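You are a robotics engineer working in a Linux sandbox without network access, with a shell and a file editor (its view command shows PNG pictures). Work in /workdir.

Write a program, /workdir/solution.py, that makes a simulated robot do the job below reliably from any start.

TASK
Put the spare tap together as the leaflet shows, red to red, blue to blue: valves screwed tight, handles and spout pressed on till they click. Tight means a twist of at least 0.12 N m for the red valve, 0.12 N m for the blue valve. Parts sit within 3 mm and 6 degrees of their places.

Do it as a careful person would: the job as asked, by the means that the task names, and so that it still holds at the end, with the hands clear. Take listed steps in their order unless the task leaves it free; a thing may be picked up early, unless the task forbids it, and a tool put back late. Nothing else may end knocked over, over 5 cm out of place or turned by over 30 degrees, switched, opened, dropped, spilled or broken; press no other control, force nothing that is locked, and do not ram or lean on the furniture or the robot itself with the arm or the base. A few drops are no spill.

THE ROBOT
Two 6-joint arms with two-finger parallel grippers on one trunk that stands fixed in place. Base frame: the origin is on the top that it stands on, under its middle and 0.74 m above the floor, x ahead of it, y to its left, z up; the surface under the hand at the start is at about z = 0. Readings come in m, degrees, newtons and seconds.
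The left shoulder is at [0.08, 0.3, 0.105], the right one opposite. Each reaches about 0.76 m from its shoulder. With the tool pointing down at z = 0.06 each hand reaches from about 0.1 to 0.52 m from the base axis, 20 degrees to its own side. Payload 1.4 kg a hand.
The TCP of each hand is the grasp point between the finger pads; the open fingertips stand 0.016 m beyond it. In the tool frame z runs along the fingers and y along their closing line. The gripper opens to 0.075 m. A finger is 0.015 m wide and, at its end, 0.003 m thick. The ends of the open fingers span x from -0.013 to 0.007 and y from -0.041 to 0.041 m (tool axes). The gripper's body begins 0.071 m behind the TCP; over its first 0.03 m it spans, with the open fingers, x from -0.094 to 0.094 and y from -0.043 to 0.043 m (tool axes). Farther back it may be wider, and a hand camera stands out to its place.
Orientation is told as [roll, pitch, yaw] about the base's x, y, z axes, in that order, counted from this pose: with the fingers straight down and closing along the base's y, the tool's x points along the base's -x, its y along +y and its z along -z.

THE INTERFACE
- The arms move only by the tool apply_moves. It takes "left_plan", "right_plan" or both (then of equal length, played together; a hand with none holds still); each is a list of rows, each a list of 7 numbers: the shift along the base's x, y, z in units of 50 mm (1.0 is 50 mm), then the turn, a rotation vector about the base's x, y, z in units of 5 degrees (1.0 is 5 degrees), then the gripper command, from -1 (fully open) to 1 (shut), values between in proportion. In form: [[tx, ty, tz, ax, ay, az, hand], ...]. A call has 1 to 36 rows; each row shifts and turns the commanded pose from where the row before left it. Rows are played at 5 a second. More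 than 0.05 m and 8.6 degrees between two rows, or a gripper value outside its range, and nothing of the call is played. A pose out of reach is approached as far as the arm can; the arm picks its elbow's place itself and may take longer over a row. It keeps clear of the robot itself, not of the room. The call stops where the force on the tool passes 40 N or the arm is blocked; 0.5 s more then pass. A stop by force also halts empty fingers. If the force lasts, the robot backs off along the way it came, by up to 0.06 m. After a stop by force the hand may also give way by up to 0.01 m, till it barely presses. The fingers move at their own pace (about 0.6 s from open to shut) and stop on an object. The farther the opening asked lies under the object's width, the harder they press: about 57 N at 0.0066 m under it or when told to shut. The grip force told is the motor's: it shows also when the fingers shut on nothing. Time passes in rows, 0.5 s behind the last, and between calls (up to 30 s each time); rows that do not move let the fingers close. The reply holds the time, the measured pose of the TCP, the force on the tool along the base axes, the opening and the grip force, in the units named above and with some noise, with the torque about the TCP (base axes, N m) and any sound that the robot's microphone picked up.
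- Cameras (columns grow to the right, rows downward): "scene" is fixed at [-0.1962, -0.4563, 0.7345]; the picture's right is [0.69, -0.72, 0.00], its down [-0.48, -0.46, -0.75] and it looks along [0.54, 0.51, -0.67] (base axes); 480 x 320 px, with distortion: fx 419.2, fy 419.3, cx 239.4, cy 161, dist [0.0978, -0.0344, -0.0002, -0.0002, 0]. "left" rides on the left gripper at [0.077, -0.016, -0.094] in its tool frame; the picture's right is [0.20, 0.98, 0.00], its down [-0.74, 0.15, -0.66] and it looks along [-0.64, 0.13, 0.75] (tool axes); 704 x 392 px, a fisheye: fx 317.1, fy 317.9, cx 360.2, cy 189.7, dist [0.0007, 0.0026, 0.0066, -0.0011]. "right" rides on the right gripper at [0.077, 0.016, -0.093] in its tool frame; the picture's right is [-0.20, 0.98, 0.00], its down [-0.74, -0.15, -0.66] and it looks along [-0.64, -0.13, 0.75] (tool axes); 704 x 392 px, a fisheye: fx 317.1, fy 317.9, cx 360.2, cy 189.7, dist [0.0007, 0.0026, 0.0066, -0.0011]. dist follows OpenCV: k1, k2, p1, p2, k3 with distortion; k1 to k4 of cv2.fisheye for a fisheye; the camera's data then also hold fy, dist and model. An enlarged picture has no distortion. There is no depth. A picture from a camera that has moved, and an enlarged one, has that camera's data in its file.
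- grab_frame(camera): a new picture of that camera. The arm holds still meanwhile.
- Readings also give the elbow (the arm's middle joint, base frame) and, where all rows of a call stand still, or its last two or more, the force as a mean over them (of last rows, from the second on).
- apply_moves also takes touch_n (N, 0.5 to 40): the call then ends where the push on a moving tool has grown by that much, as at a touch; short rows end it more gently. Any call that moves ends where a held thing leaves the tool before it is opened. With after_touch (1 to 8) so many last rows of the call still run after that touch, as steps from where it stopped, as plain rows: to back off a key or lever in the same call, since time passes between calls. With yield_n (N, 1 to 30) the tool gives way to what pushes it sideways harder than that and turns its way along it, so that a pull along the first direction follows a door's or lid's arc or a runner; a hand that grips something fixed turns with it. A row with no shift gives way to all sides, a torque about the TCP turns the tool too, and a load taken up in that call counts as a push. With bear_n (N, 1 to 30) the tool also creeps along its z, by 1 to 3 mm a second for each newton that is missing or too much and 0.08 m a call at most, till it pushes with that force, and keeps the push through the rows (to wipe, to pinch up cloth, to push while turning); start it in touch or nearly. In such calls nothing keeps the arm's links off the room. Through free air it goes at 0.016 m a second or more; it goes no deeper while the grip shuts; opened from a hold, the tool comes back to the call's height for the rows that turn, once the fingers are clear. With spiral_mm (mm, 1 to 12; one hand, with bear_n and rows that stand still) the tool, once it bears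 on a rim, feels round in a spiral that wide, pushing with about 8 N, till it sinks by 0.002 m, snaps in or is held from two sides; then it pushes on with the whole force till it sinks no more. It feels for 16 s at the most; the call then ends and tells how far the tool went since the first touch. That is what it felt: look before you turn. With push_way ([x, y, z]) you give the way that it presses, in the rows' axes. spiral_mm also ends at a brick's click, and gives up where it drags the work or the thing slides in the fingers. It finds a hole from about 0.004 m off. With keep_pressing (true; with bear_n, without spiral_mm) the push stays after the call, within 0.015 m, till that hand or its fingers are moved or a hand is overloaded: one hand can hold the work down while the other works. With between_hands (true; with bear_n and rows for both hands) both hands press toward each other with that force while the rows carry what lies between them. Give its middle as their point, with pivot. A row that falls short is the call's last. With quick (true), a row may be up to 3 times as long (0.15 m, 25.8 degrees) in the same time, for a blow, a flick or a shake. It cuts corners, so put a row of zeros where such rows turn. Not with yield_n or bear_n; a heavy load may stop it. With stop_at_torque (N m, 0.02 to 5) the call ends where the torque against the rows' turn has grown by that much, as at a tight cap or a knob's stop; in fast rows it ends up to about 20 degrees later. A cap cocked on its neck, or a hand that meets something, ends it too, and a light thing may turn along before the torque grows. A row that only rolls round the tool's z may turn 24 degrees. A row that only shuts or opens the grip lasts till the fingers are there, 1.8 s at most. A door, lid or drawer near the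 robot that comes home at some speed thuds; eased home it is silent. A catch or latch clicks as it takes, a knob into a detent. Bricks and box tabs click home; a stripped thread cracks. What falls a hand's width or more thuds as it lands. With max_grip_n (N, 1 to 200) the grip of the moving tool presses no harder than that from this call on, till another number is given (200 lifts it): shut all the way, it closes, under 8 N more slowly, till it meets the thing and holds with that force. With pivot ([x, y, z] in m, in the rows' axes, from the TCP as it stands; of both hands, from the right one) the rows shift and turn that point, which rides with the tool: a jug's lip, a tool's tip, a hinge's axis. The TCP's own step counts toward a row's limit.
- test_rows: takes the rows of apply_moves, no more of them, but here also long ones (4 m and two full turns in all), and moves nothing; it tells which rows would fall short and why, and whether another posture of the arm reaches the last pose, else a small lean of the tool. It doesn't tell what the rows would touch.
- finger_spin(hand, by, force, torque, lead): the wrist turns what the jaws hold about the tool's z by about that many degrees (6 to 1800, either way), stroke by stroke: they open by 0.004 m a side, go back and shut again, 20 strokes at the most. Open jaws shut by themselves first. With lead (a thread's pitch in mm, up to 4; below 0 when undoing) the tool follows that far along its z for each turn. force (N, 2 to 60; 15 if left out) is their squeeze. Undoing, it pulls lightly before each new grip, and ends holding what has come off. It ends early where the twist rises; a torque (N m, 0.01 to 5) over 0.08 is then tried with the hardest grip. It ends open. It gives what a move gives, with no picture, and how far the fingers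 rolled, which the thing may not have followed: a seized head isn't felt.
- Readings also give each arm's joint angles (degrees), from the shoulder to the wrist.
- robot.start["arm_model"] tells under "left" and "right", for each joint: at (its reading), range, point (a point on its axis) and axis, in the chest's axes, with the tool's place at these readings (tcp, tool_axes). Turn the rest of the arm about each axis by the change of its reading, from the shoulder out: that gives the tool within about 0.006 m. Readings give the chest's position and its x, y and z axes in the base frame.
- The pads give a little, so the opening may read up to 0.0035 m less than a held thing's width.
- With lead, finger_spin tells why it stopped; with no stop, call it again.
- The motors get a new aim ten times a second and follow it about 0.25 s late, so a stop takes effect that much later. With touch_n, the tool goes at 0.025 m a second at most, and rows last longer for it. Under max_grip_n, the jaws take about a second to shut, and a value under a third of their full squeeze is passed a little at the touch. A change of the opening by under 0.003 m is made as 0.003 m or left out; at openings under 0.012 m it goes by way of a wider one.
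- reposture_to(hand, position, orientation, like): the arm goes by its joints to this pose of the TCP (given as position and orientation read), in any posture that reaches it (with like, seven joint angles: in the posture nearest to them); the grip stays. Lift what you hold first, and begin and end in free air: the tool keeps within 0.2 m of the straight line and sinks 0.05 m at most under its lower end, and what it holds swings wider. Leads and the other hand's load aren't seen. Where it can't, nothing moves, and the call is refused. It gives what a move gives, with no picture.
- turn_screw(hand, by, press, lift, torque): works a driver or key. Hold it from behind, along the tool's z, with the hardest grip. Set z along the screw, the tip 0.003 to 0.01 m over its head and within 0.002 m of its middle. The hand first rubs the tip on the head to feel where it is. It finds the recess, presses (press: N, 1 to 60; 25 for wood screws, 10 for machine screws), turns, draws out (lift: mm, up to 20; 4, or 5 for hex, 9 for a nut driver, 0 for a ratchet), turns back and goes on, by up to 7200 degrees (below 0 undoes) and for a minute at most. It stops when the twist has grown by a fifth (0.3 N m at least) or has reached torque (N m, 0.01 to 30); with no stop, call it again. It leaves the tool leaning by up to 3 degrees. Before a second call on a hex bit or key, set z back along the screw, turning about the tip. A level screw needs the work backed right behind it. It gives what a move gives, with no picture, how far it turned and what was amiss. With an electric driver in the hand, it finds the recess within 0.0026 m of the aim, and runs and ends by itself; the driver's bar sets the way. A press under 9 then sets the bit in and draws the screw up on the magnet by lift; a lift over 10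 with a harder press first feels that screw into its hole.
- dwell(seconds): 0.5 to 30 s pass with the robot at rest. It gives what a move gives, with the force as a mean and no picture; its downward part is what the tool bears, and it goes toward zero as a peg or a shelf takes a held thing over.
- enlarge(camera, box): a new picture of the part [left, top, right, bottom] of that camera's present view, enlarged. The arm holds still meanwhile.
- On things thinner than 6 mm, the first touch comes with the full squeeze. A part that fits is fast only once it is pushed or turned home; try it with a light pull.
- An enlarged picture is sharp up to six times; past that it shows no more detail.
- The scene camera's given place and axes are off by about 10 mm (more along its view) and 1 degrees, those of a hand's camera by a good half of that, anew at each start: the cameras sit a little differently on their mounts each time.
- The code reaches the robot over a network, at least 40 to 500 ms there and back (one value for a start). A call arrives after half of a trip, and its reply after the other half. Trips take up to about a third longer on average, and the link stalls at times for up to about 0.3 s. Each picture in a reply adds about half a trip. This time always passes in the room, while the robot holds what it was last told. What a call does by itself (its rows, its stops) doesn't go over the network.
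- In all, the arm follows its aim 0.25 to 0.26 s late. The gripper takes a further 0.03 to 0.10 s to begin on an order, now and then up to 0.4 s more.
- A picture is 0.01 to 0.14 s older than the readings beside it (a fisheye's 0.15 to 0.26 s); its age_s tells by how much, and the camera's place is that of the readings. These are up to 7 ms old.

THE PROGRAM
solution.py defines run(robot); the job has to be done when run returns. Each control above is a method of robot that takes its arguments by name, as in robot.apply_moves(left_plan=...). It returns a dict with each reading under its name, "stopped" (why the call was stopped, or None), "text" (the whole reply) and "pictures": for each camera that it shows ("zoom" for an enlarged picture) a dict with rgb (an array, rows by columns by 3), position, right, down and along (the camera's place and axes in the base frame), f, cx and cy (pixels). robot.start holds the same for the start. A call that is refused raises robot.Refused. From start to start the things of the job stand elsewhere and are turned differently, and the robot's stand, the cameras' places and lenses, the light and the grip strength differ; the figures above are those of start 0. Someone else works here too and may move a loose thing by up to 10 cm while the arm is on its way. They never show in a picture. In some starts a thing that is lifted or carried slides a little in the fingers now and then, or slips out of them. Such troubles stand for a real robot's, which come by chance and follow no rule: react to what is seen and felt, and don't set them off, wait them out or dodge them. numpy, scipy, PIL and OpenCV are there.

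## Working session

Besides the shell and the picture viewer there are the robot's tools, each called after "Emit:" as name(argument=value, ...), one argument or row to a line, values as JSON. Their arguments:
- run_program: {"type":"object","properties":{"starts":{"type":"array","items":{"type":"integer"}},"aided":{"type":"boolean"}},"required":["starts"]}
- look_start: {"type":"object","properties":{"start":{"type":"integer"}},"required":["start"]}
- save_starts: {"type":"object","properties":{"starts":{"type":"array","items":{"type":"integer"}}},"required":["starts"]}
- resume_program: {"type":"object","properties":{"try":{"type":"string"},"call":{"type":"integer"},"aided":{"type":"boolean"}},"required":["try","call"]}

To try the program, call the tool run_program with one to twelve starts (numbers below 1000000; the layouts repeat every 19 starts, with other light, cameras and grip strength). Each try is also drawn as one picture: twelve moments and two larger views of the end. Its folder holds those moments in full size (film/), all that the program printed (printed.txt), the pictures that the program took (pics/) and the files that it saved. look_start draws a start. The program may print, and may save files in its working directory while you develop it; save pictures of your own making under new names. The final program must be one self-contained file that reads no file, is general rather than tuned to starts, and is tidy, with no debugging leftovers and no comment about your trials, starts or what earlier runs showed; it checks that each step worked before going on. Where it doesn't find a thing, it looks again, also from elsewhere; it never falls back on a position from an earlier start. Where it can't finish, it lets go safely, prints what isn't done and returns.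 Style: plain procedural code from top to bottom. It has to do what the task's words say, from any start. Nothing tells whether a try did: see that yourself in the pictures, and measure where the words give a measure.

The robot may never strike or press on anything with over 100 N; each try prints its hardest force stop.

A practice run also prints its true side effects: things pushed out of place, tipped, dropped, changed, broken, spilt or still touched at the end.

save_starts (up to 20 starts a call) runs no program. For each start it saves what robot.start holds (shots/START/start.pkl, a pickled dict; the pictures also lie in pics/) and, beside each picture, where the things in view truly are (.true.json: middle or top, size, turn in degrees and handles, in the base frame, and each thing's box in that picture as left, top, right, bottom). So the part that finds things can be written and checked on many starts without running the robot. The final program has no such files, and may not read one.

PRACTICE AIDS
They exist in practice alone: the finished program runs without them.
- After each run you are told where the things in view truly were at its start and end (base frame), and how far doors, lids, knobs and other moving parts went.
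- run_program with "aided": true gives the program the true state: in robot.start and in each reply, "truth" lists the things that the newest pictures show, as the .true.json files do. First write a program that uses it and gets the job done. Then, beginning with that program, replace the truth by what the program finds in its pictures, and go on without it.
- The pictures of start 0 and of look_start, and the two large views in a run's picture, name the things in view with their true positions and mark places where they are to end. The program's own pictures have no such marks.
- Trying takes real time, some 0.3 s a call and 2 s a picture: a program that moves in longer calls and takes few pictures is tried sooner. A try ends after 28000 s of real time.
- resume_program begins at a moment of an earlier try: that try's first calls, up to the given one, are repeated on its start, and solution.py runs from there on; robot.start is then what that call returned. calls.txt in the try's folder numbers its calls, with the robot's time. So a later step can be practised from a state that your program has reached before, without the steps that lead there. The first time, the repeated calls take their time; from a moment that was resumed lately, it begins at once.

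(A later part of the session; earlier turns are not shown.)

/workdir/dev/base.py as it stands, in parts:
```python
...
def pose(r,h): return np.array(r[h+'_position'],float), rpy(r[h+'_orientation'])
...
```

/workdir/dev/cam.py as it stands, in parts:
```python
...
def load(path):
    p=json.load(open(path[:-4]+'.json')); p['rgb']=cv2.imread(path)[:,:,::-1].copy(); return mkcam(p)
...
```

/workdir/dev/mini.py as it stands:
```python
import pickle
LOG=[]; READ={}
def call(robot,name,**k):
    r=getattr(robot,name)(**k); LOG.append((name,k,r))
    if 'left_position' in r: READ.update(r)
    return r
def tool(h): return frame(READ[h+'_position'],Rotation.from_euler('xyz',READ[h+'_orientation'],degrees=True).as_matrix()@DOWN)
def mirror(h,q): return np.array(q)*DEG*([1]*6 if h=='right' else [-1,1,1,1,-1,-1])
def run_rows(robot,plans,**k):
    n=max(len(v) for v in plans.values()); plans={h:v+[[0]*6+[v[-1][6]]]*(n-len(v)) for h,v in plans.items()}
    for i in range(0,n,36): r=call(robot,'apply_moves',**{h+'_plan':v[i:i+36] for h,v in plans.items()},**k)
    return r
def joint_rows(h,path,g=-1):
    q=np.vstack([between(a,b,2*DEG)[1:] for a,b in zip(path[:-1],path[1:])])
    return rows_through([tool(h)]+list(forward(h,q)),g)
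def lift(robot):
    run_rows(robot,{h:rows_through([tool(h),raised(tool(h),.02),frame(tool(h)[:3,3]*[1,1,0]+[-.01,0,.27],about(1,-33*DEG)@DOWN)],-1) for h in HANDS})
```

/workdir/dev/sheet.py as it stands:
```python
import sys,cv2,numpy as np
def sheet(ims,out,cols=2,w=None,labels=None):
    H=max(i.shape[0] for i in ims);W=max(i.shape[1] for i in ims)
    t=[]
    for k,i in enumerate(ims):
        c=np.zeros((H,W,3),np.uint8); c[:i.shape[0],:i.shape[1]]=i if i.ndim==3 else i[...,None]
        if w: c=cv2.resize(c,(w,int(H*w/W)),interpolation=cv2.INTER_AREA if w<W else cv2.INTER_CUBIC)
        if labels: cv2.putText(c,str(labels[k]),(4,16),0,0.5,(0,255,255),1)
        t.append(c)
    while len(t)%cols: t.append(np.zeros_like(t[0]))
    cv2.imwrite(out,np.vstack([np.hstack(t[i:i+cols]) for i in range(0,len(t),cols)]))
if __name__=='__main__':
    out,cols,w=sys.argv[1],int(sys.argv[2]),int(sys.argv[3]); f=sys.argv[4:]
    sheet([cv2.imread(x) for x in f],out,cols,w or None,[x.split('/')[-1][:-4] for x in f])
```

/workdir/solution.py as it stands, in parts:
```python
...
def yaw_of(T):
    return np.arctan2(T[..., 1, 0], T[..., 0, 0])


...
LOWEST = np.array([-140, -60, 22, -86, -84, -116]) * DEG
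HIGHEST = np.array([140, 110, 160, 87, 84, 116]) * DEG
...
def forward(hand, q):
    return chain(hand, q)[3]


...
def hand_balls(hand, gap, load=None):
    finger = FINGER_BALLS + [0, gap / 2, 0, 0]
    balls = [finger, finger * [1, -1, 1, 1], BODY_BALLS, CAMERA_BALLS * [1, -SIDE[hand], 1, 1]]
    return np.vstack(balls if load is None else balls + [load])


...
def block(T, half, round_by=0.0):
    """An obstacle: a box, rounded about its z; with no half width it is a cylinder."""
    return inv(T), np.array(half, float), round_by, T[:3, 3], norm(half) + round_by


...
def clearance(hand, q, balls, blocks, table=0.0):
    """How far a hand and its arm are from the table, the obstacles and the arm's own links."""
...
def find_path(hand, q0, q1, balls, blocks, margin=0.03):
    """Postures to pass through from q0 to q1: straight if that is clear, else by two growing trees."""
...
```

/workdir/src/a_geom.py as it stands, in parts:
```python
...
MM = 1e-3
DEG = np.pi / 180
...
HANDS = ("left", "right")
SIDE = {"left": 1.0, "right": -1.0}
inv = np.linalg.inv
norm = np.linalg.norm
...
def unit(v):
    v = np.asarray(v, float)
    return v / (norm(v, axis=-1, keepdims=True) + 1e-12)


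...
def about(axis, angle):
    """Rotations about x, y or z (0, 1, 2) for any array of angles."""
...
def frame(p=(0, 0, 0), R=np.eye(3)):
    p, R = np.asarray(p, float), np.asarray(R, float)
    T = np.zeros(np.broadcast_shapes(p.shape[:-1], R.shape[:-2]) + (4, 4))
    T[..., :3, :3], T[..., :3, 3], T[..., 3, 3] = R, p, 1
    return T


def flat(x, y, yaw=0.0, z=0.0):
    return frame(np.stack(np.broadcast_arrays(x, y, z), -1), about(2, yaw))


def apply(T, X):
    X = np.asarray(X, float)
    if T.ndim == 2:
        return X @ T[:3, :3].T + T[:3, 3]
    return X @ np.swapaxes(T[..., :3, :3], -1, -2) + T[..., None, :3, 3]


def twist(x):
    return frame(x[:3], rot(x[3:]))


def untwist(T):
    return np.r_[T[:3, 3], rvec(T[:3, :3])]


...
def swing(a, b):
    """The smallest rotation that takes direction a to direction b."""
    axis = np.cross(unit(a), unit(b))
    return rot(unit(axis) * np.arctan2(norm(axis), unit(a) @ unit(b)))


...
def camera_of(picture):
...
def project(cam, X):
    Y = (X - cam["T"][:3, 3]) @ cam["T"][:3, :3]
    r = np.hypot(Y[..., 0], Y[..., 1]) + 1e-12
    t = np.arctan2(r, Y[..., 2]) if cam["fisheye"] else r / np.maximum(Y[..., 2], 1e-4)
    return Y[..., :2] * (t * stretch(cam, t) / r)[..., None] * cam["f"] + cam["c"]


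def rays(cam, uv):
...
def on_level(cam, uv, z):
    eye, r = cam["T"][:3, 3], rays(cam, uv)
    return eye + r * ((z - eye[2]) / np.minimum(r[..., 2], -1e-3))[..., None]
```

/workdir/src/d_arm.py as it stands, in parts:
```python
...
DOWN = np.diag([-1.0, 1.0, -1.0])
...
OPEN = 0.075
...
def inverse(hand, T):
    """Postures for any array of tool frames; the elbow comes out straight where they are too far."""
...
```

View /workdir/v/a.png

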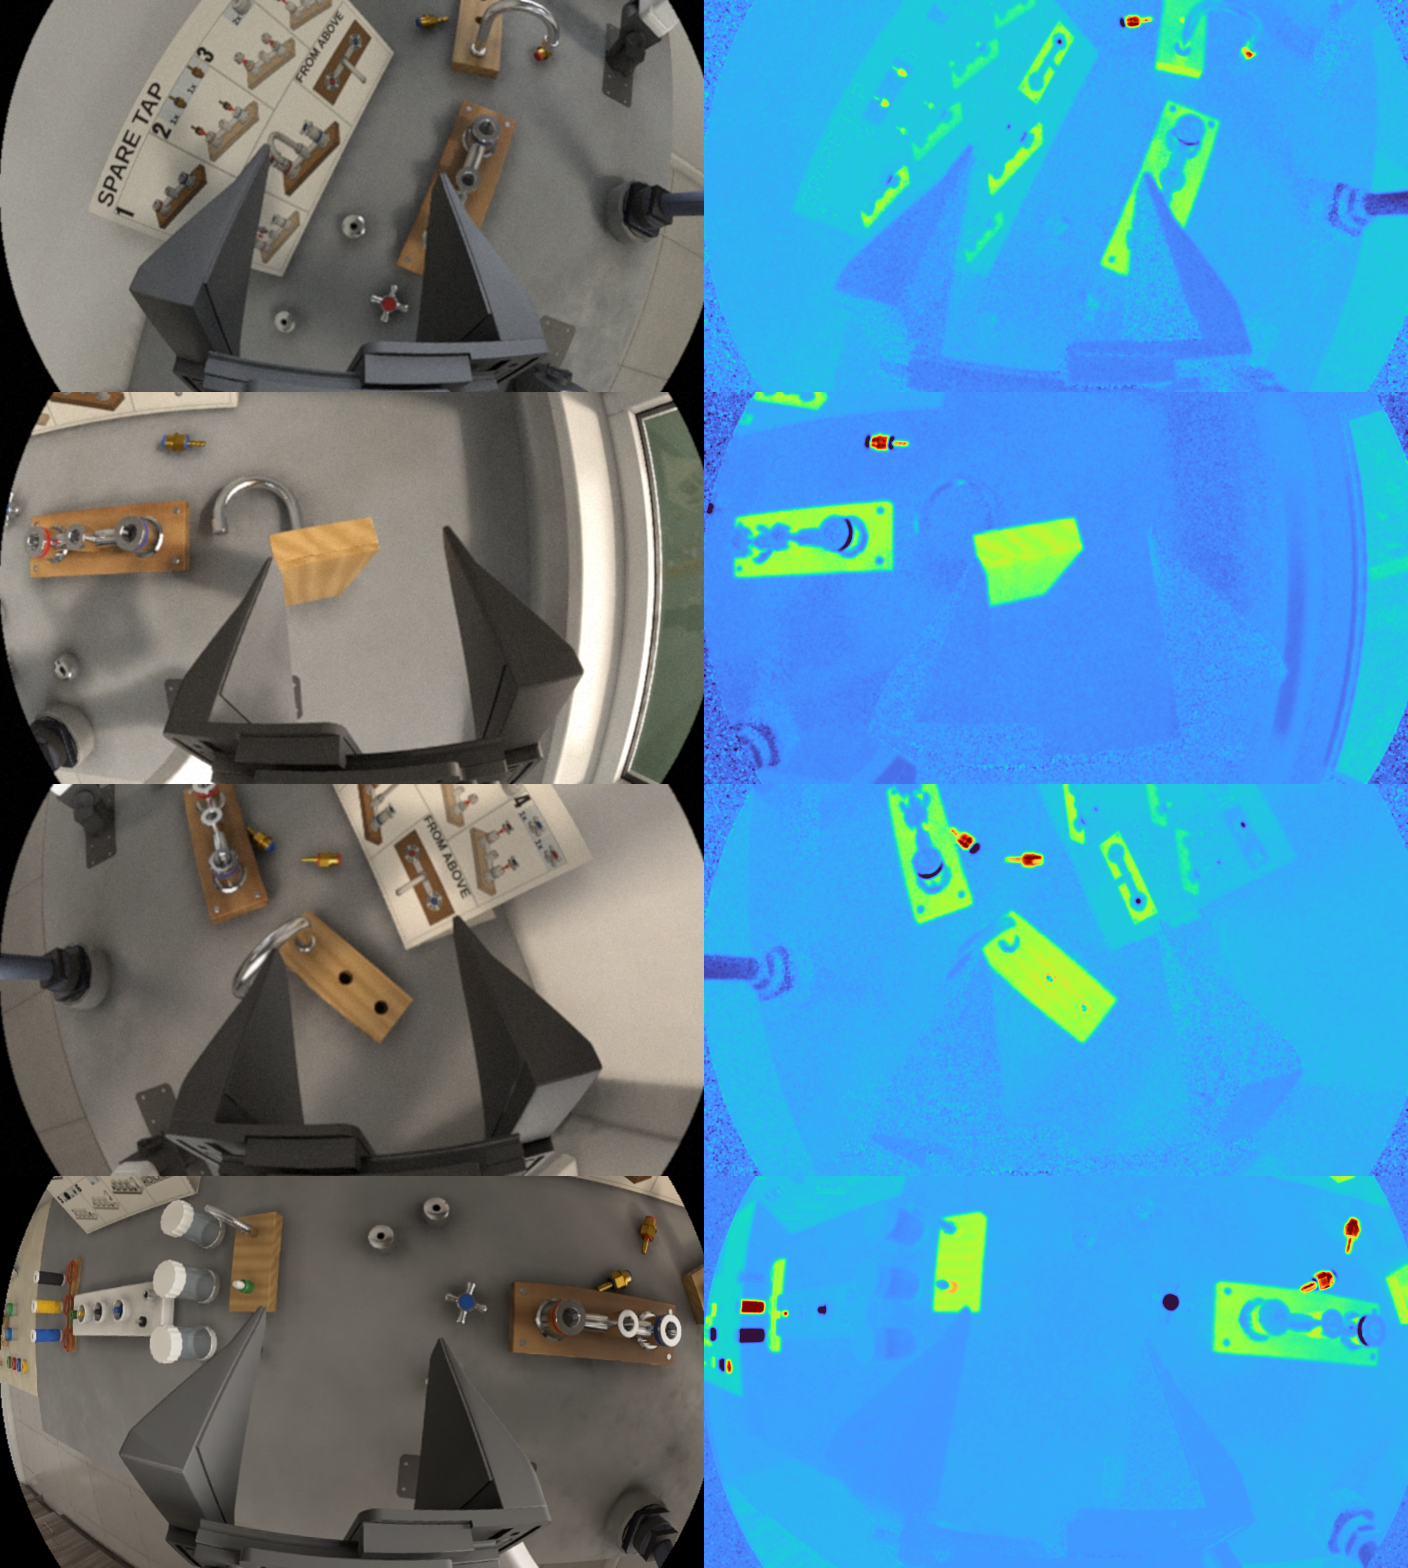

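```bash
cd /workdir; cat > src/b_models.py <<'E'
# ---------------------------------------------------------------- shapes (drawn in mm)

def lathe(at, profile, rings=None, R=np.eye(3)):
    """A turned solid from (radius, height) pairs; rings are the circles that show as edges."""
    return {"kind": "lathe", "T": frame(np.array(at) * MM, R), "profile": np.array(profile, float) * MM,
            "rings": np.array(profile if rings is None else rings, float).reshape(-1, 2) * MM}


def box(at, half, R=np.eye(3)):
    return {"kind": "box", "T": frame(np.array(at) * MM, R), "half": np.array(half, float) * MM}


def wire(points):
    return {"kind": "wire", "T": np.eye(4), "points": np.array(points, float) * MM}


def bow(at, radius, tube):
    """The upper half of a ring that stands in the x-z plane."""
    return {"kind": "bow", "T": frame(np.array(at) * MM), "radius": radius * MM, "tube": tube * MM}


def placed(model, T):
    return [{**solid, "T": T @ solid["T"]} for solid in model]


def inside(model, X, skin=0.3 * MM):
    hit = np.zeros(X.shape[:-1], bool)
    for solid in model:
        Y = (X - solid["T"][:3, 3]) @ solid["T"][:3, :3]
        x, y, z = np.moveaxis(Y, -1, 0)
        if solid["kind"] == "box":
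            hit |= (np.abs(Y) < solid["half"] - skin).all(-1)
        elif solid["kind"] == "lathe":
            r, h = solid["profile"].T
            hit |= (z > h[0] + skin) & (z < h[-1] - skin) & (np.hypot(x, y) < np.interp(z, h, r) - skin)
        elif solid["kind"] == "bow":
            hit |= (z > 0) & (np.hypot(np.hypot(x, z) - solid["radius"], y) < solid["tube"] - skin)
    return hit


def outline(model, eye, step):
    """Points and directions of all creases and silhouettes as seen from eye, hidden ones too."""
    points, ways = [], []

    def add(T, X, D):
        points.append(apply(T, X))
        ways.append(np.broadcast_to(D, X.shape) @ T[:3, :3].T)

    def line(T, a, b):
        n = max(1, round(norm(b - a) / step))
        add(T, a + (b - a) * (np.arange(n)[:, None] + 0.5) / n, unit(b - a))

    for solid in model:
        T = solid["T"]
        e = (eye - T[:3, 3]) @ T[:3, :3]
        if solid["kind"] == "box":
            for k in range(3):
                for corner in ((1, 1, 1), (1, 1, -1), (1, -1, 1), (1, -1, -1)):
                    a = np.roll(corner, k) * solid["half"]
                    line(T, a, a * np.roll((-1, 1, 1), k))
        elif solid["kind"] == "wire":
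            for a, b in zip(solid["points"][:-1], solid["points"][1:]):
                line(T, a, b)
        elif solid["kind"] == "bow":
            a = np.linspace(0, np.pi, max(8, int(np.pi * solid["radius"] / step)))
            middle = np.c_[np.cos(a), 0 * a, np.sin(a)] * solid["radius"]
            along = np.c_[-np.sin(a), 0 * a, np.cos(a)]
            across = np.cross(along, e - middle)
            toward = np.cross(unit(across), along)
            lean = np.minimum(solid["tube"] / norm(across, axis=1, keepdims=True), 1)
            for s in (-1, 1):
                add(T, middle + solid["tube"] * (s * unit(across) * np.sqrt(1 - lean ** 2) + toward * lean), along)
        else:
            for r, z in solid["rings"]:
                a = np.linspace(0, 2 * np.pi, max(8, int(2 * np.pi * r / step)), endpoint=False)
                add(T, np.c_[r * np.cos(a), r * np.sin(a), 0 * a + z], np.c_[-np.sin(a), np.cos(a), 0 * a])
            for (r0, z0), (r1, z1) in zip(solid["profile"][:-1], solid["profile"][1:]):
                c = (r0 + (r1 - r0) / max(z1 - z0, 1e-6) * (e[2] - z0)) / (np.hypot(e[0], e[1]) + 1e-9)
                if z1 - z0 > 2 * MM and abs(c) < 1:
                    for a in np.arctan2(e[1], e[0]) + np.array([-1, 1]) * np.arccos(c):
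                        line(T, about(2, a) @ [r0, 0, z0], about(2, a) @ [r1, 0, z1])
    return np.vstack(points), np.vstack(ways)


SIGHT_STEPS = np.r_[0.8, 1.5, np.arange(2.5, 20, 1.5), np.arange(20, 60, 3), np.arange(60, 170, 7)] * MM


def in_sight(model, X, eye):
    return ~inside(model, X[:, None] + unit(eye - X)[:, None] * SIGHT_STEPS[:, None]).any(1)


def finger_edges(hand, gap):
    """The edges of the two fingers that stand out in the hand's own camera."""
    edges = []
    for s in (-1, 1):
        points = [(7.8, 20.8, -48.7), (7.4, 6.25, -12.8), (6, 2.1, 16), (6, 0, 16)]
        if gap > 0.01 and gap / 2 + s * SIDE[hand] * 0.016 > 0.012:
            points += [(-5.8, 0, 17), (-24.8, 0.3, -5), (-46.6, 1.8, -30)]
        edges.append(wire([(x, s * (y + gap / MM / 2), z) for x, y, z in points]))
    return edges


E
cat > src/b_parts.py <<'E'
def tap_model(g):
    m = [box((0, 0, g['H'] / 2), (g['W'], g['L'], g['H'] / 2))]
    for a in (-1, 1):
        for b in (-1, 1):
            m.append(lathe((a * g['sx'], b * g['sy'], g['H']), [(g['sr'], 0), (g['sr'], g['sh'])], [(g['sr'], g['sh'])]))
        m.append(lathe((0, a * g['py'], 0), [(g['f0'], g['H']), (g['f0'], g['fz']), (g['f1'], g['fh']), (g['pr'], g['fh'] + .01), (g['pr'], g['ph'])],
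                       [(g['f0'], g['fz']), (g['f1'], g['fh']), (g['pr'], g['ph']), (g['hr'], g['ph']), (g['pr'] + .2, g['b0']), (g['pr'] + .2, g['b1'])]))
    m.append(lathe((0, 0, 0), [(g['cr'], g['cz']), (g['cr'], g['ch'])], [(g['cr'], g['ch']), (g['chr'], g['ch'])]))
    m.append(lathe((0, 0, g['tz']), [(g['tr'], -g['py']), (g['tr'], g['py'])], [], about(0, 90 * DEG)))
    return m
TAP_G = dict(L=135, W=45, H=20.3, sx=32, sy=122, sr=4.4, sh=1.8, py=78, pr=20.3, ph=72.7, hr=10.1, cr=16, ch=78.5, chr=7.6, f0=26.5, fz=24, f1=24, fh=28, b0=57, b1=65, tz=44.7, tr=10.4, cz=30)
TAP = tap_model(TAP_G)

E
cat > src/c_vision.py <<'E'
# ---------------------------------------------------------------- fitting shapes to pictures

def prepare(cam):
    """Adds log brightness and colour, the colours counted from the table's grey."""
    L = np.log(cv2.GaussianBlur(cam["rgb"].astype(np.float32), (0, 0), 0.7) + 12)
    red, yellow = L[..., 0] - L[..., 1], L[..., 1] - L[..., 2]
    v, u = np.mgrid[:L.shape[0], :L.shape[1]]
    cam["blind"] = np.hypot(u - cam["c"][0], v - cam["c"][1]) > (1.09 * cam["f"][0] if cam["fisheye"] else 1e4)
    cam["hidden"] = cam["blind"]
    X = on_level(cam, np.dstack([u, v])[::6, ::6], 0)
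    table = (np.abs(X[..., 0] - 0.22) < 0.26) & (np.abs(X[..., 1]) < 0.65) & (v[::6, ::6] < 0.6 * len(v))
    grey = (np.abs(red) < 0.3) & (np.abs(yellow) < 0.25) & ~cam["blind"]
    pick = grey[::6, ::6] & (table | (table.sum() < 300))
    cam["red"] = red - (np.median(red[::6, ::6][pick]) if pick.any() else 0)
    cam["yellow"] = yellow - (np.median(yellow[::6, ::6][pick]) if pick.any() else 0)
    cam["light"] = L.mean(2)
    cam["features"] = np.dstack([cam["light"], 1.4 * cam["red"], 1.6 * cam["yellow"]])
    return cam


def sample(image, uv):
    uv = np.asarray(uv, np.float32)
    pts = uv.reshape(-1, 2)
    pts = np.pad(pts, ((0, -len(pts) % 512 + 512), (0, 0))).reshape(-1, 512, 2)
    out = cv2.remap(np.asarray(image, np.float32), pts, None, cv2.INTER_LINEAR, borderMode=cv2.BORDER_REPLICATE)
    return out.reshape(-1, *image.shape[2:])[:uv.size // 2].reshape(uv.shape[:-1] + image.shape[2:])


def shows(cam, uv):
    h, w = cam["hidden"].shape
    u, v = np.clip(uv[..., 0], 0, w - 1).round().astype(int), np.clip(uv[..., 1], 0, h - 1).round().astype(int)
    return (u > 2) & (u < w - 3) & (v > 2) & (v < h - 3) & ~cam["hidden"][v, u]


def hull_mask(cam, X, grow=0):
    """The pixels that the convex hull of some points covers."""
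    mask = np.zeros(cam["hidden"].shape, np.uint8)
    X = X[unit(X - cam["T"][:3, 3]) @ cam["T"][:3, 2] > 0.1]
    if len(X) > 2:
        hull = cv2.convexHull(np.clip(project(cam, X), -9000, 9000).round().astype(np.int32))
        cv2.fillConvexPoly(mask, hull, 1)
        if grow:
            cv2.polylines(mask, [hull], True, 1, 2 * int(grow) + 1)
    return mask > 0


def model_mask(cam, model, T, grow=2):
    mask = np.zeros(cam["hidden"].shape, bool)
    eye = apply(inv(T), cam["T"][:3, 3])
    for solid in model:
        X = apply(T, outline([solid], eye, 0.004)[0]) if solid["kind"] != "lathe" or len(solid["rings"]) else None
        if solid["kind"] == "lathe":
            X = apply(T, outline([{**solid, "rings": solid["profile"]}], eye, 0.003)[0])
        if solid["kind"] == "bow":
            X = X.reshape(2, -1, 3)
            for k in range(0, X.shape[1] - 1, 4):
                mask |= hull_mask(cam, X[:, k:k + 6].reshape(-1, 3), grow)
        else:
            mask |= hull_mask(cam, X, grow)
    return mask


def hand_mask(cam, tool, gap):
    tip = [(6.5, 0, 16.5), (6.5, 2.5, 16.5), (-6, 0, 17.3), (-6, 2.5, 17), (7.6, 6.5, -13), (7.6, 0, -13), (-32, 0.5, -13)]
    root = [(7.6, 6.5, -13), (7.6, 0, -13), (-32, 0.5, -13), (8, 21.5, -49), (7, 25.5, -56), (7, 25.5, -69),
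            (7, 1, -69), (-75, 2, -60), (-75, 25, -69)]
    mask = np.zeros(cam["hidden"].shape, bool)
    for s in (-1, 1):
        for points in (tip, root):
            mask |= hull_mask(cam, apply(tool, (np.array(points) * MM + [0, gap / 2, 0]) * [1, s, 1]), 3)
    for y in np.arange(-66, 66, 12):
        corners = [(x, y + d, z) for x in (8, -30) for d in (0, 12) for z in (-59, -85)]
        mask |= hull_mask(cam, apply(tool, np.array(corners) * MM), 3)
    return mask


def edges_in(cam, model, T, pixels=4):
    eye = apply(inv(T), cam["T"][:3, 3])
    X, D = outline(model, eye, pixels * norm(eye) / cam["f"][0])
    ok = shows(cam, project(cam, apply(T, X)))
    ok[ok] = in_sight(model, X[ok], eye)
    return X[ok], D[ok]


def with_normals(cam, T, X, D):
    uv = project(cam, apply(T, X))
    t = unit(project(cam, apply(T, X + D * 1e-4)) - uv)
    return uv, np.stack([-t[..., 1], t[..., 0]], -1)


def nearest_edges(cam, uv, n, sigma):
    """For each point, the offset along its normal to the likeliest edge, and a weight from 0 to 1."""
    reach = np.ceil(2.5 * sigma) + 2
    s = np.arange(-reach, reach + 0.01, 0.5)
    line = uv[:, None] + n[:, None] * s[:, None]
    profile = sum(sample(cam["features"], line + k * n[:, None, ::-1] * [1, -1]) for k in (-1.2, 0, 1.2)) / 3
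    G = norm(profile[:, 2:] - profile[:, :-2], axis=-1) * shows(cam, line[:, 1:-1])
    a, b, c = G[:, :-2], G[:, 1:-1], G[:, 2:]
    w = (b >= a) * (b > c) * (a > 0) * (c > 0) * b ** 2 / (b ** 2 + 0.06 ** 2) * np.exp(-0.5 * (s[2:-2] / sigma) ** 2)
    best = np.arange(len(w)), w.argmax(1)
    fine = 0.25 * (a - c) / np.minimum(a - 2 * b + c, -1e-9)
    return s[2:-2][best[1]] + np.clip(fine[best], -0.5, 0.5), w[best]


def fit(cams, model, T, spread, sigmas=(5, 3.5, 2.5, 1.5, 1.1), prior=None):
    """Moves a shape till its edges lie on those in the pictures.

    spread is how far it may shift along and turn about its own axes from the prior pose.
    Gives the pose, the share of its edges that were found, and the information matrix of the pose."""
    prior, stiff = T if prior is None else prior, 1 / np.array(spread, float) ** 2
    for sigma in sigmas:
        seen = [(cam, *edges_in(cam, model, T)) for cam in cams]
        for _ in range(3):
            H, g, weights = np.zeros((6, 6)), np.zeros(6), [np.zeros(3)]
            for cam, X, D in seen:
                if len(X) < 3:
                    continue
                uv, n = with_normals(cam, T, X, D)
                d, w = nearest_edges(cam, uv, n, sigma)
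                J = ((project(cam, apply(T @ NUDGES, X)) - uv) * n).sum(-1) / 1e-5
                H += J * w @ J.T / sigma ** 2
                g += J * w @ d / sigma ** 2
                weights.append(w)
            T = T @ twist(np.linalg.solve(H + np.diag(stiff), g - stiff * untwist(inv(prior) @ T)))
    return T, np.concatenate(weights).mean(), H


NUDGES = np.array([twist(x) for x in np.eye(6) * 1e-5])


def edge_field(cam, blur):
    """Edge directions as doubled angles, their lengths near 1 on a clear edge."""
    if ("field", blur) not in cam:
        F = cv2.GaussianBlur(cam["features"], (0, 0), blur)
        gx, gy = cv2.Sobel(F, -1, 1, 0) / 8, cv2.Sobel(F, -1, 0, 1) / 8
        xx, xy, yy = (gx * gx).sum(2), (gx * gy).sum(2), (gy * gy).sum(2)
        cam["field", blur] = np.dstack([xx - yy, 2 * xy]) / (xx + yy + (0.05 / (0.5 + blur)) ** 2)[..., None]
    return cam["field", blur]


def edge_scores(cam, uv, n, blur):
    field = sample(edge_field(cam, blur), uv)
    return (field[..., 0] * (n[..., 0] ** 2 - n[..., 1] ** 2) + field[..., 1] * 2 * n[..., 0] * n[..., 1]) * shows(cam, uv)


def slide(cam, model, T, reach):
    """The pose, turned about the camera by up to reach pixels, at which the shape's edges agree best."""
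    X, D = edges_in(cam, model, T, 5)
    if len(X) < 8:
        return T
    uv, n = with_normals(cam, T, X, D)
    steps = np.arange(-reach, reach + 1, 2.0)
    shifts = np.stack(np.meshgrid(steps, steps), -1).reshape(-1, 2)
    score = edge_scores(cam, uv + shifts[:, None], n, 1.5).mean(1) - 0.05 * (shifts ** 2).sum(1) / reach ** 2
    R = swing(*rays(cam, uv.mean(0) + np.array([[0, 0], shifts[score.argmax()]])))
    return frame(cam["T"][:3, 3] - R @ cam["T"][:3, 3], R) @ T


# ---------------------------------------------------------------- finding things

GRID = np.array([-0.06, -0.86]), np.array([0.70, 0.90])


def from_above(cam, image, z, cell):
    """An image spread over the level z, zero where the camera doesn't see it, and the cells' places."""
    x, y = np.meshgrid(*(np.arange(a, b, cell) for a, b in zip(*GRID)), indexing="ij")
    X = np.dstack([x, y, 0 * x + z])
    uv = project(cam, X)
    return sample(image, uv) * (shows(cam, uv) & (unit(X - cam["T"][:3, 3])[..., 2] < -0.4)), X


def is_wood(cam):
    return (cam["yellow"] > 0.2) & (cam["yellow"] < 0.65) & (cam["red"] > 0.1) & (cam["red"] < 0.6)


def boards(cam, half, z, count):
    """The likeliest poses of a wooden board of that size whose top is at z."""
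    cell = 0.005
    wood, X = from_above(cam, is_wood(cam) * 2.0 - 1, z, cell)
    offsets = np.stack(np.meshgrid(*[np.arange(-33, 34) * cell] * 2, indexing="ij"), -1)
    yaws, scores = np.arange(-90, 90, 5) * DEG, []
    for yaw in yaws:
        out = (np.abs(offsets @ about(2, yaw)[:2, :2]) - half).max(-1)
        kernel = ((out < 0) - 0.6 * ((out > 0.004) & (out < 0.02))) / (out < 0).sum()
        scores.append(cv2.filter2D(wood + 0.4 * np.abs(wood), -1, kernel, borderType=cv2.BORDER_CONSTANT))
    scores, found = np.array(scores), []
    for _ in range(count):
        k, i, j = np.unravel_index(scores.argmax(), scores.shape)
        if scores[k, i, j] > 0.3:
            found.append(flat(*X[i, j, :2], yaws[k]))
        scores[:, norm(X - X[i, j], axis=-1) < 0.05] = 0
    return found


ANY_POSE = [0.03] * 3 + [6 * DEG] * 3


def fit_anyhow(cam, model, T, reach=24):
    T, _, _ = fit([cam], model, slide(cam, model, T, reach), [0.02] * 3 + [4 * DEG] * 3, (7, 5, 3.5))
    return fit([cam], model, T, ANY_POSE, (3.5, 2.5, 1.5, 1.1))


E
cat > dev/util.py <<'E'
import pickle,glob,sys,time,json
sys.path.insert(0,'/workdir/dev')
from sheet import sheet
np.set_printoptions(precision=2,suppress=True,linewidth=200)
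SC=np.array([1e3]*3+[1/DEG]*3)
def draw(cam,items,scale=1,gain=1,mask=False):
    im=cam['rgb'][:,:,::-1].astype(float)*gain
    if mask: im[cam['hidden']]=im[cam['hidden']]*.6+[60,0,0]
    im=cv2.resize(np.clip(im,0,255).astype(np.uint8),None,fx=scale,fy=scale,interpolation=cv2.INTER_CUBIC)
    for model,T in items:
        X,D=edges_in(cam,model,T,3)
        for u in (project(cam,apply(T,X))+.5)*scale-.5: cv2.circle(im,(int(round(u[0])),int(round(u[1]))),0 if scale<3 else 1,(0,255,0),-1)
    return im
def read_tool(r,h): return frame(r[h+'_position'],Rotation.from_euler('xyz',r[h+'_orientation'],degrees=True).as_matrix()@DOWN)
def views(path):
    out=[]; hist={h:[] for h in HANDS}
    for n,k,r in pickle.load(open(path+'/log.pkl','rb')):
        if 'left_position' in r:
            R=r
            for h in HANDS: hist[h].append(inverse(h,read_tool(r,h)))
        if n in('grab_frame','enlarge') and k['camera']!='scene':
            h=k['camera']; c=prepare(camera_of(list(r['pictures'].values())[0])); c.update(hand=h,tool=read_tool(R,h),gap=R[h+'_finger_gap'],hist=list(hist[h]),truth=r.get('truth')); out.append(c)
    return out
def refine(data,fn,G,spread,sigmas=(3,2,1.5,1,1,1),px=3):
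    G=dict(G); G0=dict(G); keys=list(spread); groups=[]
    for d in data:
        if not any(d['g'] is g for g in groups): groups.append(d['g'])
    N=len(keys)+6*len(groups)
    for sigma in sigmas:
      for it in range(2):
        H=np.zeros((N,N)); b=np.zeros(N); q=[]
        for d in data:
            c=d['c']; T=d['g']['T']; o=len(keys)+6*[g is d['g'] for g in groups].index(True)
            eye=apply(inv(T),c['T'][:3,3]); step=px*d.get('k',1)*norm(eye)/c['f'][0]; m=fn(G)
            X,D=outline(m,eye,step); ok=shows(c,project(c,apply(T,X)))&in_sight(m,X,eye)
            uv,n=with_normals(c,T,X[ok],D[ok]); e,w=nearest_edges(c,uv,n,sigma*d.get('k',1)); q.append(w.mean())
            J=np.zeros((len(uv),N))
            for i,k in enumerate(keys):
                X2,_=outline(fn({**G,k:G[k]+1e-4}),eye,step)
                if len(X2)==len(X): J[:,i]=((project(c,apply(T,X2[ok]))-uv)*n).sum(1)/1e-4
            J[:,o:o+6]=(((project(c,apply(T@NUDGES,X[ok]))-uv)*n).sum(-1)/1e-5).T
            w=w*d.get('w',1)/(sigma*d.get('k',1))**2; H+=J.T@(J*w[:,None]); b+=J.T@(w*e)
        P=1/np.r_[[spread[k] for k in keys],np.concatenate([g['spread'] for g in groups])]**2
        x0=np.r_[[G[k]-G0[k] for k in keys],np.concatenate([untwist(inv(g['T0'])@g['T']) for g in groups])]
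        x=np.linalg.solve(H+np.diag(P),b-P*x0)
        for i,k in enumerate(keys): G[k]+=x[i]
        for j,g in enumerate(groups): g['T']=g['T']@twist(x[len(keys)+6*j:][:6])
    sd=np.sqrt(np.diag(np.linalg.inv(H+np.diag(P))))
    print('quality',np.round(np.mean(q),2),'dict('+', '.join(f'{k}={G[k]:.2f}' for k in G)+')'); print('unsure',{k:round(float(sd[i]),2) for i,k in enumerate(keys) if sd[i]>.25})
    return G
E
cat > dev/env.py <<'E'
import glob
for f in sorted(glob.glob('/workdir/src/*.py'))+['/workdir/dev/util.py']: exec(compile(open(f).read(),f,'exec'))
E
cat > dev/t8.py <<'E'
exec(open('dev/env.py').read())
ims=[]
for s in (0,3,4):
    for c in views(f'runs/008_start{s}'):
        t=time.time(); h=c['hand']; m=finger_edges(h,OPEN)
        T,q,_=fit([c],m,frame(slide(c,m,c['tool'],30)[:3,3],c['tool'][:3,:3]),[.006]*3+[.35*DEG]*3,(8,6,4,2.5,1.5,1.1),prior=c['tool'])
        c['hidden']=c['blind']|hand_mask(c,T,OPEN)
        res=[fit_anyhow(c,TAP,B) for B in boards(c,[.045,.135],.02,3)]
        print(s,h,(untwist(inv(c['tool'])@T)*SC),round(q,2),'|',[round(r[1],2) for r in res],[(untwist(r[0])*SC) for r in res if r[1]>.45],round(time.time()-t,1))
        if s==4: ims.append(draw(c,[(TAP,r[0]) for r in res if r[1]>.45],mask=True))
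sheet(ims[:4],'v/a.png',2)
E
python3 dev/t8.py
```

```text
0 left [-2.41 -2.38 -0.35 -0.44 -0.33 -0.06] 0.78 | [np.float64(0.72), np.float64(0.41)] [array([302.11,  93.94,  -4.01,   1.9 ,  -1.55,  -0.62])] 0.3
0 right [-2.15 -0.65  1.    0.23  0.15  0.48] 0.85 | [np.float64(0.36), np.float64(0.37), np.float64(0.74)] [array([292.82,  80.76,  -4.17,   0.18,  -0.96,   1.39])] 0.4
0 left [-2.77 -1.59 -0.9  -0.52 -0.62 -0.34] 0.75 | [np.float64(0.28), np.float64(0.25), np.float64(0.21)] [] 0.4
0 right [-0.63 -2.01  1.11  0.03  0.29  0.2 ] 0.84 | [np.float64(0.35), np.float64(0.28), np.float64(0.27)] [] 0.5
0 left [-2.52 -2.33 -0.27 -0.2  -0.29  0.06] 0.62 | [np.float64(0.72), np.float64(0.36), np.float64(0.35)] [array([293.76,  98.65,  -5.04,   2.69,  -0.35,  -0.72])] 0.4
0 right [-1.19 -1.27  1.73  0.26  0.25  0.42] 0.82 | [np.float64(0.32), np.float64(0.29), np.float64(0.76)] [array([285.75,  80.72,  -6.35,  -0.38,  -0.18,   1.84])] 0.4
0 left [-2.86 -2.95 -0.37 -0.46 -0.4  -0.3 ] 0.6 | [np.float64(0.68), np.float64(0.36), np.float64(0.38)] [array([305.72,  82.44,   5.41,   0.77,  -2.37,  -0.88])] 0.4
0 right [-1.78 -0.51  1.27  0.24  0.15  0.44] 0.89 | [np.float64(0.67), np.float64(0.39), np.float64(0.36)] [array([289.37,  86.31,   3.22,   0.96,  -1.09,   1.77])] 0.4
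3 left [-1.3  -5.78 -9.49 -0.14  0.31 -0.25] 0.61 | [np.float64(0.69), np.float64(0.41), np.float64(0.5)] [array([ 318.29, -127.77,   38.  ,   -4.33,   -3.67,    1.56]), array([ 319.24, -125.84,   18.08,    3.79,   -4.12,    1.8 ])] 0.4
3 right [-1.17 -1.91  1.    0.5  -0.15  0.07] 0.85 | [np.float64(0.72)] [array([ 288.72, -119.18,   -3.83,    0.08,    1.58,    1.47])] 0.2
3 left [-1.85 -7.04 -8.76 -0.14  0.28 -0.48] 0.72 | [np.float64(0.31), np.float64(0.25), np.float64(0.29)] [] 0.4
3 right [-1.69 -2.86  1.62  0.16  0.04 -0.31] 0.79 | [np.float64(0.7), np.float64(0.13), np.float64(0.6)] [array([ 279.85, -111.73,   -9.3 ,   -0.1 ,    1.65,    2.02]), array([ 280.01, -114.33,   -9.65,    1.67,    0.75,    1.99])] 0.4
3 left [-1.89 -6.02 -8.84 -0.21 -0.03  0.25] 0.61 | [np.float64(0.33), np.float64(0.73), np.float64(0.21)] [array([ 318.01, -114.86,   38.46,   -0.27,   -3.97,    1.06])] 0.4
3 right [-0.91 -1.37  1.09  0.31 -0.23 -0.1 ] 0.81 | [np.float64(0.71), np.float64(0.72), np.float64(0.72)] [array([ 283.85, -115.95,   -9.15,   -0.15,    1.17,    1.76]), array([ 283.87, -115.94,   -9.18,   -0.16,    1.17,    1.76]), array([ 283.82, -115.98,   -8.98,   -0.14,    1.2 ,    1.76])] 0.4
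3 left [-0.7  -5.39 -9.5  -0.11  0.56 -0.03] 0.75 | [np.float64(0.66), np.float64(0.33), np.float64(0.66)] [array([ 313.34, -142.21,   49.03,   -5.28,   -3.22,    1.67]), array([ 313.43, -142.22,   48.81,   -5.23,   -3.34,    1.7 ])] 0.4
3 right [-0.88 -2.27  0.99  0.48 -0.23  0.2 ] 0.9 | [np.float64(0.66), np.float64(0.41), np.float64(0.31)] [array([ 287.11, -117.79,   -4.45,   -0.32,    0.15,    1.41])] 0.5
4 left [ 2.61 -3.43  0.32 -0.08  0.33  0.25] 0.72 | [np.float64(0.37), np.float64(0.24), np.float64(0.38)] [] 0.4
4 right [ 1.31  3.07 -2.22  0.49  0.56  0.02] 0.84 | [np.float64(0.33), np.float64(0.28), np.float64(0.29)] [] 0.4
4 left [ 0.95 -3.84 -0.55 -0.12 -0.11  0.18] 0.59 | [np.float64(0.29), np.float64(0.19), np.float64(0.29)] [] 0.4
4 right [ 1.51  2.88 -1.13  0.33  0.35 -0.49] 0.81 | [np.float64(0.28), np.float64(0.28), np.float64(0.26)] [] 0.4
4 left [ 1.57 -3.48  0.39 -0.09  0.28  0.15] 0.76 | [np.float64(0.73), np.float64(0.73), np.float64(0.43)] [array([305.07, 137.05,   6.36,   1.88,  -3.51,  -3.67]), array([305.07, 137.04,   6.32,   1.85,  -3.51,  -3.67])] 0.4
4 right [ 1.06  3.3  -1.4   0.5   0.42  0.05] 0.73 | [np.float64(0.3), np.float64(0.27), np.float64(0.27)] [] 0.4
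4 left [ 2.42 -3.29  0.17 -0.15  0.3   0.17] 0.77 | [np.float64(0.7), np.float64(0.39), np.float64(0.27)] [array([310.29, 110.82,  13.23,  -1.06,  -4.21,  -3.61])] 0.4
4 right [ 1.03  2.75 -2.23  0.61  0.54 -0.  ] 0.85 | [np.float64(0.61), np.float64(0.34), np.float64(0.45)] [array([302.43, 140.13,  24.82,   2.95,  -1.21,  -1.15])] 0.4
```

View /workdir/v/a.png

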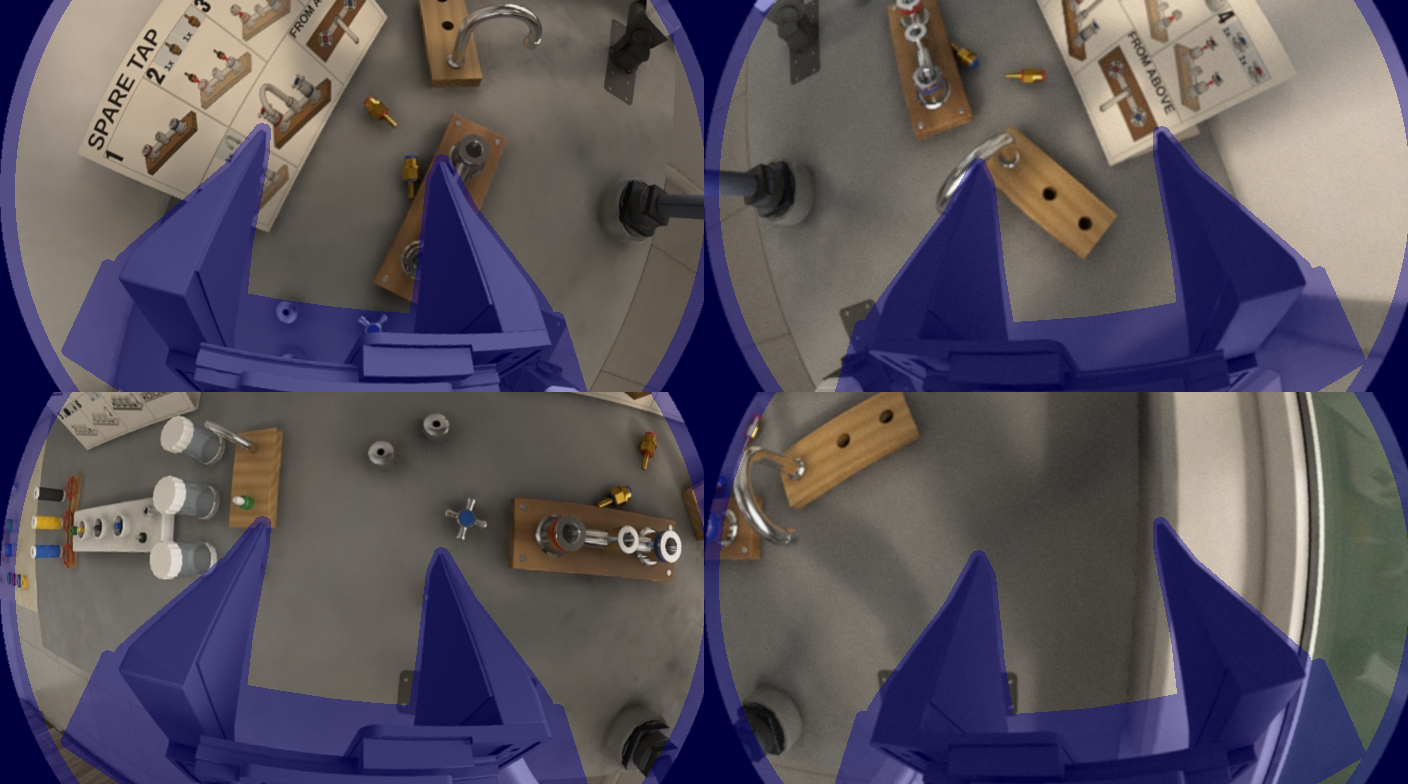

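```bash
cd /workdir; cat src/[a-d]_*.py dev/mini.py > solution.py; cat >> solution.py <<'E'
def run(robot):
    READ.update(robot.start); LOG.append(('start',{},robot.start))
    truth={t['name']:t for t in robot.start['truth']}
    lift(robot); cams=[]
    for q in [[-5,-14,90,72,45,105],[22,-30,100,80,35,110],[-20,-35,98,82,35,108],[-58,-38,103,82,24,111]]:
        run_rows(robot,{h:joint_rows(h,[inverse(h,tool(h)),mirror(h,q)]) for h in HANDS})
        for h in HANDS:
            r=call(robot,'grab_frame',camera=h); c=prepare(camera_of(r['pictures'][h])); c.update(hand=h,M=inv(tool(h))@c['T']); cams.append(c)
            c['hidden']=c['blind']|hand_mask(c,tool(h),OPEN)
            truth.update({t['name']:t for t in r['truth']})
    tap=max([fit_anyhow(c,TAP,B) for c in cams for B in boards(c,[.045,.135],.02,4)],key=lambda r:r[1])[0]
    tap=flat(*tap[:2,3],yaw_of(tap))
    rng=np.random.default_rng(1)
    for h in HANDS:
        o='right' if h=='left' else 'left'
        B=[block(tap,[.05,.14,.08]),block(np.eye(4),[0,0,1],.05),block(flat(.75,0),[.05,2,2])]
        for n in('swan spout','filter spout','tap leaflet'):
            t=truth.get(n)
            if t: B.append(block(flat(*t['centre'][:2],t['yaw']*DEG,t['centre'][2]),np.array(t['size'])/2))
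        B.append(block(tool(o),[.06,.06,.15]))
        c=dict([c for c in cams if c['hand']==h][0])
        Q=rng.uniform(LOWEST+.1,HIGHEST-.05,(400000,6)); T=forward(h,Q); C=T@c['M']
        Y=np.einsum('nij,ni->nj',C[:,:3,:3],tap[:3,3]+[0,0,.04]-C[:,:3,3]); d=norm(Y,axis=1)
        ok=(d<.27)&(Y[:,2]/d>.8)&(Y[:,1]/d<-.08)&(Y[:,1]/d>-.4)&(C[:,2,2]<-.35)&(T[:,2,2]<-.5); Q=Q[ok]
        Q=Q[clearance(h,Q,hand_balls(h,OPEN),B,.03)>.035][:9]; print(h,len(Q))
        Q=list(Q); q=inverse(h,tool(h)); seq=[]
        while Q:
            k=np.argmin([np.abs(x-q).max() for x in Q]); q=Q.pop(k); seq.append(q)
        for q in seq:
            try: path=find_path(h,inverse(h,tool(h)),q,hand_balls(h,OPEN),B,.04)
            except Trouble: continue
            run_rows(robot,{h:joint_rows(h,path)}); call(robot,'grab_frame',camera=h)
            if np.abs(inverse(h,tool(h))-q).max()>2*DEG: print('short',h,(q/DEG).round(),(inverse(h,tool(h))/DEG).round())
        for s in(1,-1):
            run_rows(robot,{h:joint_rows(h,[inverse(h,tool(h)),q+s*np.array([3,-2,2,1,3,3])*DEG,q])}); call(robot,'grab_frame',camera=h)
        run_rows(robot,{h:joint_rows(h,find_path(h,inverse(h,tool(h)),mirror(h,[-58,-38,103,82,24,111]),hand_balls(h,OPEN),B,.04))})
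    pickle.dump(LOG,open('log.pkl','wb'))
E
```

```text
(no output)
```

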